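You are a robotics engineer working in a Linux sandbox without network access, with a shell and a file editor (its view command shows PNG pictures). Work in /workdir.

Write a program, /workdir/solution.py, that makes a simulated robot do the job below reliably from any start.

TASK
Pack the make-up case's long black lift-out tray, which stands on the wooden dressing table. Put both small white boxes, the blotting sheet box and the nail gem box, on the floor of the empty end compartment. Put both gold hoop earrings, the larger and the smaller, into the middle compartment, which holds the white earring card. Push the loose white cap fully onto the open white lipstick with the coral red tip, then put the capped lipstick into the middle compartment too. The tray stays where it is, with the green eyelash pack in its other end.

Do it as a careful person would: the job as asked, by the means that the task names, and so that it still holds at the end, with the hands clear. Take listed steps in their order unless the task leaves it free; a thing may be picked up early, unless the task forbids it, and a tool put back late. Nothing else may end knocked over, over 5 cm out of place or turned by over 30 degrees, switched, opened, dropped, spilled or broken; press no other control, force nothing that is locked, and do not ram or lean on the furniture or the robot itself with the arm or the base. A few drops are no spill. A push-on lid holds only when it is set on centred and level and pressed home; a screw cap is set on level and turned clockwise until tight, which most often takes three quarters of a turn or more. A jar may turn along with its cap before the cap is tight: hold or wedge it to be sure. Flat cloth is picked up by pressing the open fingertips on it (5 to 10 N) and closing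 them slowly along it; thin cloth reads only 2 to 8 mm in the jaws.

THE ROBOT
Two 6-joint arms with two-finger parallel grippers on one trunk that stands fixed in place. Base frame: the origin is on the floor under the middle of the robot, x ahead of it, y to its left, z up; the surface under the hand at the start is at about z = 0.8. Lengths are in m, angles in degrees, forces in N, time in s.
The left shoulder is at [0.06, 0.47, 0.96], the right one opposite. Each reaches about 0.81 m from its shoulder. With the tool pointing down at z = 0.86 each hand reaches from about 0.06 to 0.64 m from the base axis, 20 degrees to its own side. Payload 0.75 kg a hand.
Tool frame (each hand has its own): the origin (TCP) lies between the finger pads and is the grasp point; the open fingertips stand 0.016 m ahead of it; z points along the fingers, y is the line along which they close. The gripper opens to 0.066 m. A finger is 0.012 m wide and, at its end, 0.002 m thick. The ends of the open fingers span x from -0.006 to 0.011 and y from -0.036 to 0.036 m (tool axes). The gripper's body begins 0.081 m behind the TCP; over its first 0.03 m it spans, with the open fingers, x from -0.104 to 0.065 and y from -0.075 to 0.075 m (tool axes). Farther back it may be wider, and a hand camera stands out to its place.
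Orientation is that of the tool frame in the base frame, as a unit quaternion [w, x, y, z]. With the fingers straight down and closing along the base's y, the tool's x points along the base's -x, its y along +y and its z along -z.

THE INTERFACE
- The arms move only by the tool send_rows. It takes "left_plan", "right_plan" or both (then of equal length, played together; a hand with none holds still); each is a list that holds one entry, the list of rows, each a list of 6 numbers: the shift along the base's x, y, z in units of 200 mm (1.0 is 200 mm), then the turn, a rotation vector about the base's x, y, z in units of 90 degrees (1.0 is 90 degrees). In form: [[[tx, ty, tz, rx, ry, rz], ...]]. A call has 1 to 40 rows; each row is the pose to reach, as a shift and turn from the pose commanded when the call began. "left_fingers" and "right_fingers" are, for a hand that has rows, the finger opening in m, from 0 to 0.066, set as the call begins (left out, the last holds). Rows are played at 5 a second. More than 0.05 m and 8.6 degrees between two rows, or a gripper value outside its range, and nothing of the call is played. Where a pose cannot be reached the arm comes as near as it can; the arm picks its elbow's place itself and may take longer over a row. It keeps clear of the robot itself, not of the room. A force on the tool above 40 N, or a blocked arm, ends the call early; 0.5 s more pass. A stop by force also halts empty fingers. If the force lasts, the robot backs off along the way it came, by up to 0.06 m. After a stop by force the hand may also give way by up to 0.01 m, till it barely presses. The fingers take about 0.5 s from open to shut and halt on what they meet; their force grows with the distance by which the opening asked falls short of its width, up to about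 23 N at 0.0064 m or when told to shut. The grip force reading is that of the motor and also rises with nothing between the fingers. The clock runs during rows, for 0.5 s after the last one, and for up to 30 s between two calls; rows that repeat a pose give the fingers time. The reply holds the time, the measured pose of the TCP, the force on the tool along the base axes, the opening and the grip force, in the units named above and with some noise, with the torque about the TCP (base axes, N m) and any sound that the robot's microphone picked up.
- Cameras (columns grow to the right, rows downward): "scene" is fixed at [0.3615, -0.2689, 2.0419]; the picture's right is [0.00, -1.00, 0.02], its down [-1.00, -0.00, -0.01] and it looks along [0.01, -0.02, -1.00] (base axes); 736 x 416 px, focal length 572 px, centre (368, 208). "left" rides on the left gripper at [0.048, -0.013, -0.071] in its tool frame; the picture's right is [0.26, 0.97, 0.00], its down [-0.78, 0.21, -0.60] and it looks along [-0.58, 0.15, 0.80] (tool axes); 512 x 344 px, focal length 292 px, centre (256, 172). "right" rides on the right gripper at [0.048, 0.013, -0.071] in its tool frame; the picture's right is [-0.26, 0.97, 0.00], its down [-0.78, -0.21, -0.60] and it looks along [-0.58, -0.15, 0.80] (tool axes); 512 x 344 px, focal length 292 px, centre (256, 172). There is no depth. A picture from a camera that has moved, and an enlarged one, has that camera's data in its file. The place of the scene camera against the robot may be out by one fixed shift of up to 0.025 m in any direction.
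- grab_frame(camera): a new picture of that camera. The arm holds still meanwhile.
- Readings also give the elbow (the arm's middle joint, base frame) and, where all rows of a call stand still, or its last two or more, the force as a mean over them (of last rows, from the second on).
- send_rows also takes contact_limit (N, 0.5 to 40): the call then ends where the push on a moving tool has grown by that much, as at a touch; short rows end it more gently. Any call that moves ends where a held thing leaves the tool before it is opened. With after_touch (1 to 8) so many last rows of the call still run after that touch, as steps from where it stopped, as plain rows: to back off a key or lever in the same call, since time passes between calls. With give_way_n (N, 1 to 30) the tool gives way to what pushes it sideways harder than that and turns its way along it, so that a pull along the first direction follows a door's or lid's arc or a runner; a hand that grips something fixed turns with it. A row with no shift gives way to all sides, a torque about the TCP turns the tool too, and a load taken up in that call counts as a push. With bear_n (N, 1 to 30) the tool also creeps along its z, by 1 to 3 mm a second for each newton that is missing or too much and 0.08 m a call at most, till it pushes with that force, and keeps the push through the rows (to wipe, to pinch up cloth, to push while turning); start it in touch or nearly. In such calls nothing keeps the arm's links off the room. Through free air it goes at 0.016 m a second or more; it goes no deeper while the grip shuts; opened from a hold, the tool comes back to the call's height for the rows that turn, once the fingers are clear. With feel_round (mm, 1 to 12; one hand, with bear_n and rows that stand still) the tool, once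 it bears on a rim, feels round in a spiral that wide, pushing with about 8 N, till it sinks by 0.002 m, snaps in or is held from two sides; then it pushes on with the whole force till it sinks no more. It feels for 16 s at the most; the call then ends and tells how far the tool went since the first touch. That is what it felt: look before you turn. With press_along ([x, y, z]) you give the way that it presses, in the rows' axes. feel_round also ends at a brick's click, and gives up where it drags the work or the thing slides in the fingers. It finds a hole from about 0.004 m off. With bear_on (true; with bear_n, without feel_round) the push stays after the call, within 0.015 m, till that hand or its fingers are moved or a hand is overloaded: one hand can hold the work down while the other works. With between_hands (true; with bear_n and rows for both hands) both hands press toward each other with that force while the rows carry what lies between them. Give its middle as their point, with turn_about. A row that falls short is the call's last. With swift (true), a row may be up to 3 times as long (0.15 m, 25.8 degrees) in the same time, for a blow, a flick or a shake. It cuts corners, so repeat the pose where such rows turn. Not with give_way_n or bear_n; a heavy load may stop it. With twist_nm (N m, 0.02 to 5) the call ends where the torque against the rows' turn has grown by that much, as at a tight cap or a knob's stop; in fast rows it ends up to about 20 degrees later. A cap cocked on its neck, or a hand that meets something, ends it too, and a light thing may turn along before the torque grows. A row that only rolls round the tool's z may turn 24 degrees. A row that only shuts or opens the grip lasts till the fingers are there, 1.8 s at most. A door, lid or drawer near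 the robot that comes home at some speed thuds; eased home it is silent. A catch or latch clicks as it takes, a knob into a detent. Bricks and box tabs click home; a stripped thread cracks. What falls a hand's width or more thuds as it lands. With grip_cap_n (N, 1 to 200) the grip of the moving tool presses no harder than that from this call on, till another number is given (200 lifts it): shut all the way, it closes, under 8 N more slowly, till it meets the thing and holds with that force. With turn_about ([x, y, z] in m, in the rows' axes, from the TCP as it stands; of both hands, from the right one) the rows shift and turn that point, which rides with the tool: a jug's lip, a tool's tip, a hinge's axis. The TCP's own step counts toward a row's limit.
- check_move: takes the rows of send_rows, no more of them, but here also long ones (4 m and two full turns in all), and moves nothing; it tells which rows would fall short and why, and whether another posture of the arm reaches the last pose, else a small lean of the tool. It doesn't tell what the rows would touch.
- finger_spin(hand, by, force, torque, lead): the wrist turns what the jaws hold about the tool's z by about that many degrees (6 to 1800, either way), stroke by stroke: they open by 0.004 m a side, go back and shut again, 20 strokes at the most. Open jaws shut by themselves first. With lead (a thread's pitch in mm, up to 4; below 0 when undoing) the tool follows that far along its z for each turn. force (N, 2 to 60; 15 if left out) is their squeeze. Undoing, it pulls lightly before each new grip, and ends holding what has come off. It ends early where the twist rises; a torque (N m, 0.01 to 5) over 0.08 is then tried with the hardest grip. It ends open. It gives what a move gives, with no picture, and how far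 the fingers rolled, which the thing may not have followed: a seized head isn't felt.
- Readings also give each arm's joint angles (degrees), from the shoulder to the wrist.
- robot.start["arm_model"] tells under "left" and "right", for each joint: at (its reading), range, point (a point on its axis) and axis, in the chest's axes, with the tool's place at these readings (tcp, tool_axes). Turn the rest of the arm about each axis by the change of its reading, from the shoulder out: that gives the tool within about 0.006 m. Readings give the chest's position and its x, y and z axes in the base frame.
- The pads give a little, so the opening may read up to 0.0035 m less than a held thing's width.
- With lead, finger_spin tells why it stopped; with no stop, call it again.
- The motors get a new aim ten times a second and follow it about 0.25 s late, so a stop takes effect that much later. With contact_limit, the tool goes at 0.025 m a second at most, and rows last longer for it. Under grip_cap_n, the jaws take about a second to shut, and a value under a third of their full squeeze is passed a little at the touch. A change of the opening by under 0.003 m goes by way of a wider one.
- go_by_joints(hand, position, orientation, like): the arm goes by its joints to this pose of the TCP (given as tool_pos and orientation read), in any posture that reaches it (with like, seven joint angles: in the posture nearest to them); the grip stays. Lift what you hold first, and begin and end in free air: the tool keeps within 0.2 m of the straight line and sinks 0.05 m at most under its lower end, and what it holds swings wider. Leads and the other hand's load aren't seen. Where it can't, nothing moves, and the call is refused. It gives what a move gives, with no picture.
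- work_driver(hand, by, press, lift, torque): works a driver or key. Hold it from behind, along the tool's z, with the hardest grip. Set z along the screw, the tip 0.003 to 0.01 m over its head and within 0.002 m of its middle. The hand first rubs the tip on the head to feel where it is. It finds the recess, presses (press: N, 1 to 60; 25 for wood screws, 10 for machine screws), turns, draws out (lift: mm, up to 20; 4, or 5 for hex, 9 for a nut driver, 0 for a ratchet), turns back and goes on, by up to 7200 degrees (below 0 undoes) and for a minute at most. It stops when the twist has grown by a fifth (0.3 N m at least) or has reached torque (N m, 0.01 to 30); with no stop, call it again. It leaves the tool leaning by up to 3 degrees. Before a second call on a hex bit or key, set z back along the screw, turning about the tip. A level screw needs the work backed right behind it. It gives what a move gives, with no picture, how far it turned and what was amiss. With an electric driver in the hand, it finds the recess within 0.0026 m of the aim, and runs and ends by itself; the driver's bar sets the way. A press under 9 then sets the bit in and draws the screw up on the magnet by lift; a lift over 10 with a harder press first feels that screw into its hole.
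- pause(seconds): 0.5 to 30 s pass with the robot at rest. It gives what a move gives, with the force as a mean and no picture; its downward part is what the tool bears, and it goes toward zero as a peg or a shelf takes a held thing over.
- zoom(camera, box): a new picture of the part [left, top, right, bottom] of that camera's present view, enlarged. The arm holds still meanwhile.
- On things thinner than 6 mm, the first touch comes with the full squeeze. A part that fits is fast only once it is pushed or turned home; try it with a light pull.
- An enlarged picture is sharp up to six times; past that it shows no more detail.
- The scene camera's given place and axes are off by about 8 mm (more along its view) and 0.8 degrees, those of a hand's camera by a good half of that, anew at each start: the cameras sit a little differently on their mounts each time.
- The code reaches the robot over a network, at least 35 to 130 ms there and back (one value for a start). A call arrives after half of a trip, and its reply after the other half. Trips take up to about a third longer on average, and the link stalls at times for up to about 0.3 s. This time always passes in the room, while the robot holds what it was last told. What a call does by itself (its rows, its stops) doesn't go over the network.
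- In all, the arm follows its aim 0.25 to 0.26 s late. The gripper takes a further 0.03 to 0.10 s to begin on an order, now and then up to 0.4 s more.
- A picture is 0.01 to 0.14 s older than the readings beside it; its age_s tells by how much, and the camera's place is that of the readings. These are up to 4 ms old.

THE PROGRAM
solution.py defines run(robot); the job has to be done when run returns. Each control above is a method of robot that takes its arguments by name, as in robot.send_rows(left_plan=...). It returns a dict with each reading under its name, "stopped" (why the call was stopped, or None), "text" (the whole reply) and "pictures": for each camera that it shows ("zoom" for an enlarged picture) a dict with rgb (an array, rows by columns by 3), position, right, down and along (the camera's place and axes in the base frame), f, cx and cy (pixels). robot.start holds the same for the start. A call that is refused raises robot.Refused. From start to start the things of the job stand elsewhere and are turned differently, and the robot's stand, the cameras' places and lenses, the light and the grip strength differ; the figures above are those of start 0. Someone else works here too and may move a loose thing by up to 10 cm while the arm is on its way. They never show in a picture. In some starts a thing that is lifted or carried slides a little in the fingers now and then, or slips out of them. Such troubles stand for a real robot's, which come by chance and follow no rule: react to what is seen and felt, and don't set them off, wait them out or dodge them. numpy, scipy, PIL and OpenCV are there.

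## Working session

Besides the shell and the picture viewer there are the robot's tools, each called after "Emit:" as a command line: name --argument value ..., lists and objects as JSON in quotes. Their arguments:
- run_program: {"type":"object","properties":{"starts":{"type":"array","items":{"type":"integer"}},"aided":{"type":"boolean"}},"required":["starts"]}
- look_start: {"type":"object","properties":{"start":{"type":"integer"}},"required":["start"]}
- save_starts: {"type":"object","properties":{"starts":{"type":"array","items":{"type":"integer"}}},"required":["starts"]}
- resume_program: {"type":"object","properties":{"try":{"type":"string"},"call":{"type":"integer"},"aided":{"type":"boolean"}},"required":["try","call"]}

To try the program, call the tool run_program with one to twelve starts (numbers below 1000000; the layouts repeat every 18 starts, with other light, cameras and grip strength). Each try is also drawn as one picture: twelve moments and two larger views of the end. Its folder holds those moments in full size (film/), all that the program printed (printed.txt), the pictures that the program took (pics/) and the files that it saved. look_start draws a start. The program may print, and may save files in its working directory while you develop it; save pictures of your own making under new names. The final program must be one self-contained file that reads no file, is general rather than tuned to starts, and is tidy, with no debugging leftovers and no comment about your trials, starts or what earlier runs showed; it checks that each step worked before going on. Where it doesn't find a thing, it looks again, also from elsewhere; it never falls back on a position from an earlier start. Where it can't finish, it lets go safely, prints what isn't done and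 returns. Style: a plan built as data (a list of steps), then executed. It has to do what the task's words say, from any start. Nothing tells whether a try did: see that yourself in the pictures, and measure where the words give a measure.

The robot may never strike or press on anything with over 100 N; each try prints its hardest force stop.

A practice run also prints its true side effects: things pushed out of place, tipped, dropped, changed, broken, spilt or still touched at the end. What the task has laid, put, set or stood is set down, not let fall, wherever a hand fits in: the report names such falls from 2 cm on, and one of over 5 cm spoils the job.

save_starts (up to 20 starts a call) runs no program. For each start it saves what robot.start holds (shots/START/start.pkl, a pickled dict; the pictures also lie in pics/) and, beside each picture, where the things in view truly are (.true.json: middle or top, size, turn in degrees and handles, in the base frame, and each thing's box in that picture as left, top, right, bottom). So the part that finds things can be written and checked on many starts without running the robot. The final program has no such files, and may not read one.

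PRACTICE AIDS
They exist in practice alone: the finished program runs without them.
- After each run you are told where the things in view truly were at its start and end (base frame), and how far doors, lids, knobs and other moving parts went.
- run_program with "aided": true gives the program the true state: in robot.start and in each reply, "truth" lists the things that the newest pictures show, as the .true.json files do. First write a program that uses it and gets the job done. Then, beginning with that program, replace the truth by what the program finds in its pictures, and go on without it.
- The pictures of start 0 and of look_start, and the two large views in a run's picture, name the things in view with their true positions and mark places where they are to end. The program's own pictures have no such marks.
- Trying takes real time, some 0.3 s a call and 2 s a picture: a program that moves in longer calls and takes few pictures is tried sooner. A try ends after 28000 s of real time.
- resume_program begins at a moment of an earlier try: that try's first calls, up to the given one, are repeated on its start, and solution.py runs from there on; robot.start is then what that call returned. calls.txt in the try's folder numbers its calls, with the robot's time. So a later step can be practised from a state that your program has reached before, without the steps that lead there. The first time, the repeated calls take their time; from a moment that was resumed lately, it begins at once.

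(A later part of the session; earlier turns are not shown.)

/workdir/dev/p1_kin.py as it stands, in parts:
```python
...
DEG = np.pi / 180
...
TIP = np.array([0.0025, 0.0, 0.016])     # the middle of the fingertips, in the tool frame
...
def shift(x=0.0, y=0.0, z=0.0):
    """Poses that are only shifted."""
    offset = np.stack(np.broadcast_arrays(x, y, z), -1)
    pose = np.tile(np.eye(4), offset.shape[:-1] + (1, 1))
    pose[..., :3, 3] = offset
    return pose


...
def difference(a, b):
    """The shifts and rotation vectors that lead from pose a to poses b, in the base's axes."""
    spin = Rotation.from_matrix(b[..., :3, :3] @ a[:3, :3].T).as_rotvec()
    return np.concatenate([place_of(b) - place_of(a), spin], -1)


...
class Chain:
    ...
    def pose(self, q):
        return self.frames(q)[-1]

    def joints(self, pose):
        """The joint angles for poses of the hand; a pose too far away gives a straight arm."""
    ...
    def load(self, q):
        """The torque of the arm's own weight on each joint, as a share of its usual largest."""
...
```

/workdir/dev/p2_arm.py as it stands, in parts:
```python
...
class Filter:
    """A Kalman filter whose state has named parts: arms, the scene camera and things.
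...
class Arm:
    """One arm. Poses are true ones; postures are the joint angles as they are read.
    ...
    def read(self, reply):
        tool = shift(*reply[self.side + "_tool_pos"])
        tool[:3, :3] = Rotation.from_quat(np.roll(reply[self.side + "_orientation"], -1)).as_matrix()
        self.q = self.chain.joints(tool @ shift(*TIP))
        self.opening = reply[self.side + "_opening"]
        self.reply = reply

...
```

View /tmp/m1.png

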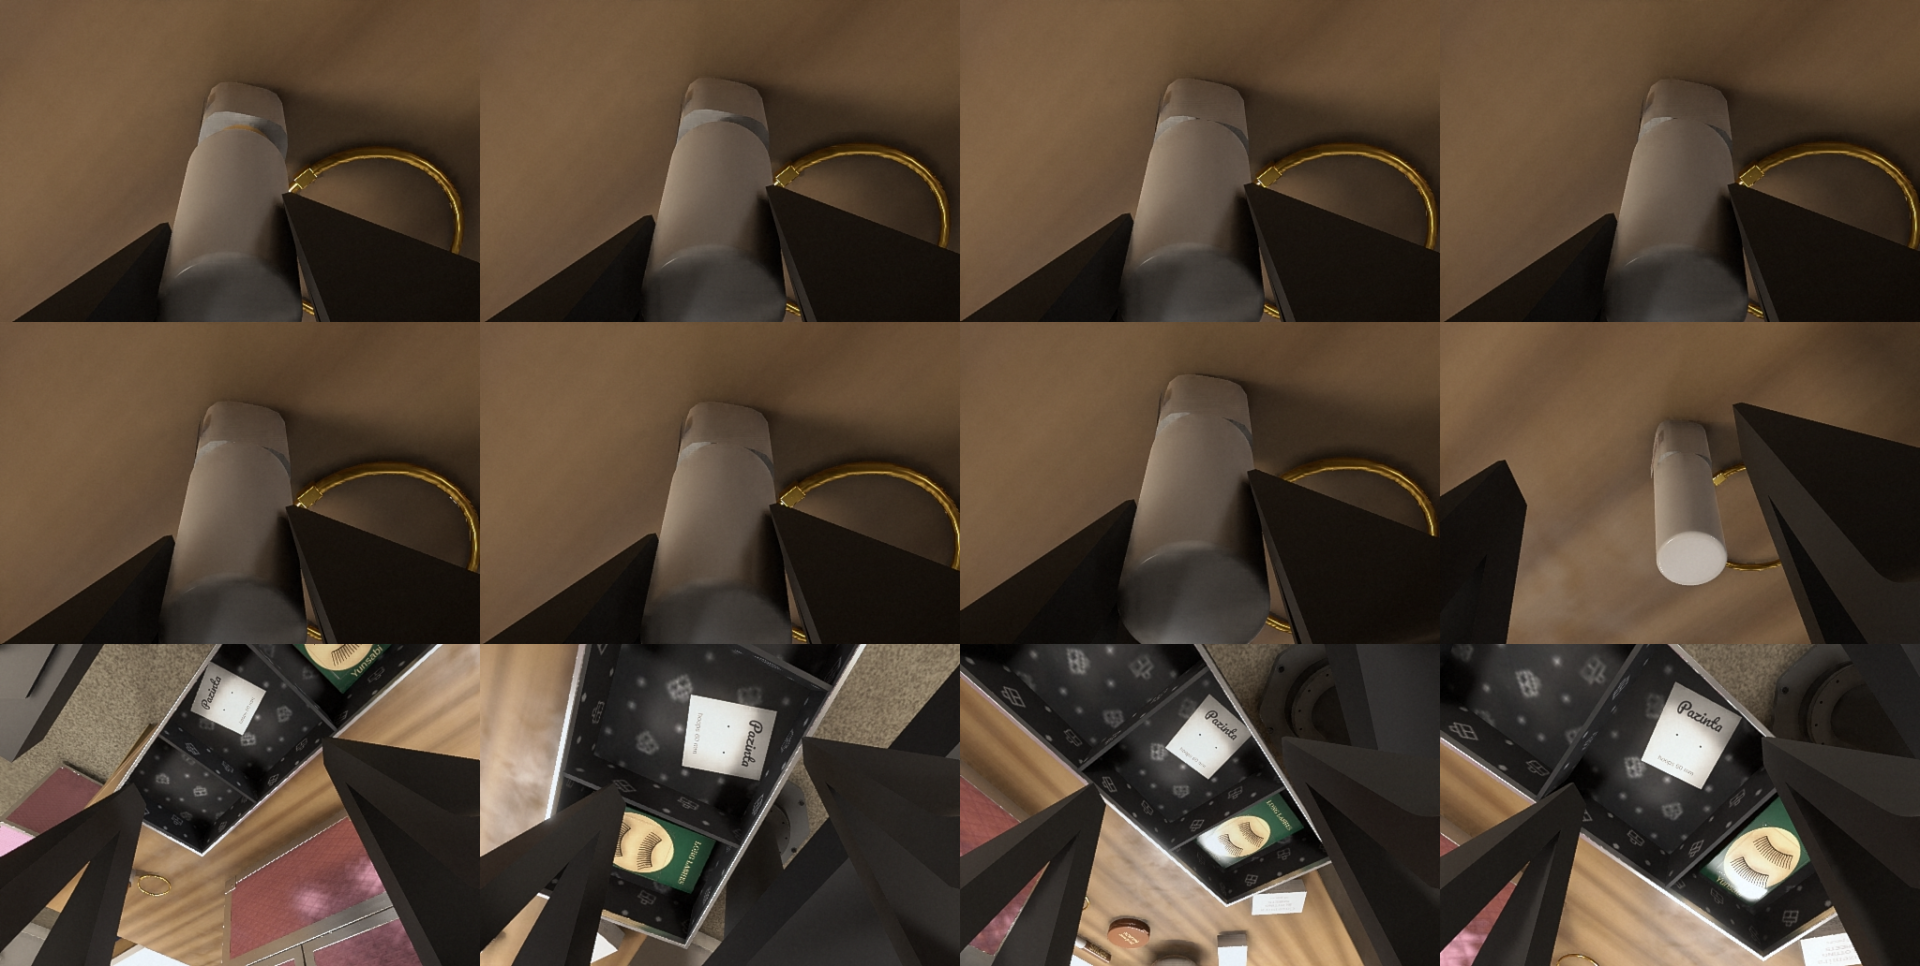

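```bash
cd /workdir/dev; cat > t_k.py <<'E'
from off import *
L=pickle.load(open('/workdir/runs/011_start0/log.pkl','rb'))
class R: start=L[0][2]
a=Arm(R,'right',Filter()); ch=a.chain
cmd=ch.pose(a.q)@shift(*-TIP); D=[]
for i,(n,k,r) in enumerate(L):
    if n=='send_rows' and 'right_plan' in k:
        if 'bear_n' in k or r['stopped']: break
        m=np.array(k['right_plan'][0][-1])*Arm.ROW_UNITS
        cmd=cmd.copy(); cmd[:3,:3]=Rotation.from_rotvec(m[3:]).as_matrix()@cmd[:3,:3]; cmd[:3,3]+=m[:3]
        a.read(r); qc=ch.joints(cmd@shift(*TIP))
        P=ch.pose(a.q)@shift(*-TIP); J=difference(P,ch.pose(a.q+1e-5*np.eye(6))@shift(*-TIP))/1e-5
        tau=-J@np.r_[r['right_contact_force'],r['right_moment']]
        D.append((qc-a.q,tau,ch.load(a.q))); print(i,(qc-a.q)/DEG,tau,r['right_contact_force'])
E,T,G=map(np.array,zip(*D))
for j in range(6):
    A=np.c_[E[:,j],G[:,j],np.ones(len(E))]; x=np.linalg.lstsq(A,T[:,j],rcond=None)[0]; print(j,x,np.std(A@x-T[:,j]))
E
python t_k.py
```

```text
3 [ 0.11 -0.97  0.5  -0.02  0.27  0.22] [0.31 0.11 4.49 0.22 2.97 0.05] [13.1, 2.3, 5.8]
4 [-0.02  0.62 -0.7   0.03 -0.18 -0.28] [ 0.32 -0.79 -4.75  0.1  -2.86 -0.03] [-0.1, -12.5, -5.6]
10 [-0.55  0.41 -0.55  0.53 -0.35 -0.11] [-0.22 -1.01 -4.9  -0.18 -2.75  0.05] [-10.7, -5.2, -6.6]
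12 [ 0.29  0.06  0.67 -0.21 -0.96  0.41] [-0.34  1.44  1.92 -0.45 -0.37  0.  ] [0.8, 1.0, 7.7]
14 [-0.18 -1.23  0.92 -0.42 -1.65 -0.01] [-0.81  0.36  4.41  0.58  2.13 -0.07] [9.1, 10.6, 1.3]
16 [ 0.35  0.3  -0.23 -0.62 -0.44  1.41] [ 0.25 -0.99 -4.67 -0.27 -2.04  0.08] [-10.5, -5.1, -4.4]
18 [ 0.61 -1.33 -0.23 -0.6  -0.47  1.09] [-0.26 -2.06 -2.16 -0.05  0.7   0.05] [1.4, 1.1, -10.2]
20 [ 0.83  0.74 -0.62 -0.9  -0.44  1.  ] [ 0.55 -0.75 -4.47 -0.09 -2.66 -0.01] [-10.8, -5.7, -1.2]
22 [-0.72 -0.9   0.52  1.07 -0.37 -0.94] [ 0.72  0.34  4.95 -0.33  2.59  0.08] [15.0, -0.8, 1.4]
23 [-0.3  -1.18  1.06  1.35 -1.11 -0.75] [ 0.63  0.42  4.   -0.65  1.96  0.13] [12.2, -1.9, 0.8]
25 [-0.24 -1.33  0.1   0.68 -1.01 -0.74] [ 0.41 -2.06 -2.95  0.39 -0.08 -0.03] [1.9, -0.9, -9.9]
27 [-0.31  0.61 -0.73  0.01  0.28 -0.51] [-0.22 -1.01 -5.03 -0.21 -2.33 -0.08] [-11.5, 6.9, -5.4]
29 [-0.43  0.62 -1.02  0.08  0.36 -0.6 ] [-0.25 -0.97 -5.4  -0.27 -2.89 -0.07] [-13.5, 9.3, -4.3]
31 [ 0.02  0.48 -0.01 -0.41  0.05  0.09] [-0.23  2.48  2.24 -0.01  0.07  0.03] [2.0, -0.9, 7.0]
33 [ 0.23 -1.13  0.15 -0.44 -0.19  0.47] [ 0.08  0.23  5.08 -0.15  2.82 -0.04] [12.9, -9.2, -0.7]
35 [ 0.24 -1.   -0.02 -0.48 -0.04  0.51] [-0.04 -0.01  3.96 -0.07  2.22 -0.01] [10.7, -7.3, -1.0]
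36 [ 0.3   0.56 -0.77 -0.44 -0.33  0.36] [ 0.24 -0.77 -4.81  0.02 -2.97 -0.05] [-11.1, 7.0, 2.0]
38 [ 0.31  0.61 -0.67 -0.49 -0.19  0.54] [ 0.21 -0.57 -3.87  0.01 -2.49 -0.05] [-9.0, 5.6, 2.1]
39 [ 0.21  0.54 -0.62 -0.42  0.19  0.39] [-0.3  -0.3  -2.73 -0.16 -1.24 -0.01] [-6.2, 5.5, -0.1]
40 [ 0.06  0.69  0.04  0.07 -0.28  0.21] [0.42 1.97 2.31 0.21 0.28 0.04] [1.9, -3.1, 6.2]
42 [ 0.06  0.66 -0.21 -0.04  0.22  0.29] [-0.08  3.32  4.2   0.08  0.82  0.03] [5.3, -3.5, 9.5]
44 [ 0.06 -1.15 -1.13 -0.28  0.58  0.31] [-0.46 -3.23 -2.41 -0.18  0.49  0.03] [1.4, 0.7, -11.4]
46 [-0.18  0.45 -1.06  0.12  0.5  -0.25] [-0.11 -1.2  -5.62  0.22 -3.04  0.05] [-13.4, 10.4, -2.5]
49 [ 0.12  0.22 -0.81 -0.25  0.21  0.19] [ 0.02 -1.84 -5.74 -0.03 -2.92 -0.02] [-13.2, 9.9, -3.8]
50 [-0.14  0.32 -0.02  0.02  0.04  0.32] [-0.68  2.41  2.45 -0.16  0.35  0.1 ] [3.6, -1.0, 6.1]
52 [ 0.09  0.36 -0.02 -0.24  0.1   0.13] [-0.09  2.67  2.12 -0.19 -0.03 -0.02] [1.6, -0.9, 7.0]
54 [-0.27  0.45 -0.06  0.1   0.13  0.05] [-0.25  2.73  2.65 -0.02  0.35  0.07] [3.1, -1.8, 6.8]
56 [-0.13  0.4  -0.17 -0.24  0.11 -0.22] [-0.53  1.1  -0.36 -0.09 -0.49  0.03] [-2.5, 3.4, 2.5]
58 [ 0.08  0.56 -0.14 -0.34  0.11  0.06] [ 0.3   2.12  2.67 -0.03  0.61 -0.03] [3.7, -3.6, 5.1]
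60 [-0.17  0.36 -0.12 -0.23  0.04  0.38] [-0.12  2.99  3.3  -0.11  0.67  0.01] [4.5, -3.1, 7.0]
62 [ 0.14  0.36  0.03  0.01 -0.18  0.38] [-0.12  2.39  1.76  0.05 -0.08  0.08] [1.2, -0.8, 6.2]
64 [ 0.14  0.53  0.28 -0.2  -0.34  0.14] [ 0.44  4.99  4.71 -0.02  0.76 -0.01] [4.4, -4.6, 11.6]
66 [ 0.08  0.95  0.48  0.31 -0.43 -0.36] [0.51 6.89 5.86 0.34 0.78 0.06] [4.1, -4.8, 16.0]
68 [ 0.06  1.65  0.35 -0.01  0.1  -0.34] [0.32 8.11 6.95 0.07 1.06 0.01] [5.3, -5.0, 18.5]
0 [7.69 0.   0.02] 0.3734402879170909
1 [50.76  4.16 -1.66] 2.0213818451655396
2 [337.63 -16.02  14.48] 2.1732962383587933
3 [-1.18  0.56 -0.01] 0.19667245063609218
4 [-82.53   2.75  -1.17] 1.76846613401837
5 [ 0.4  -0.23  0.02] 0.0470162722765536
```

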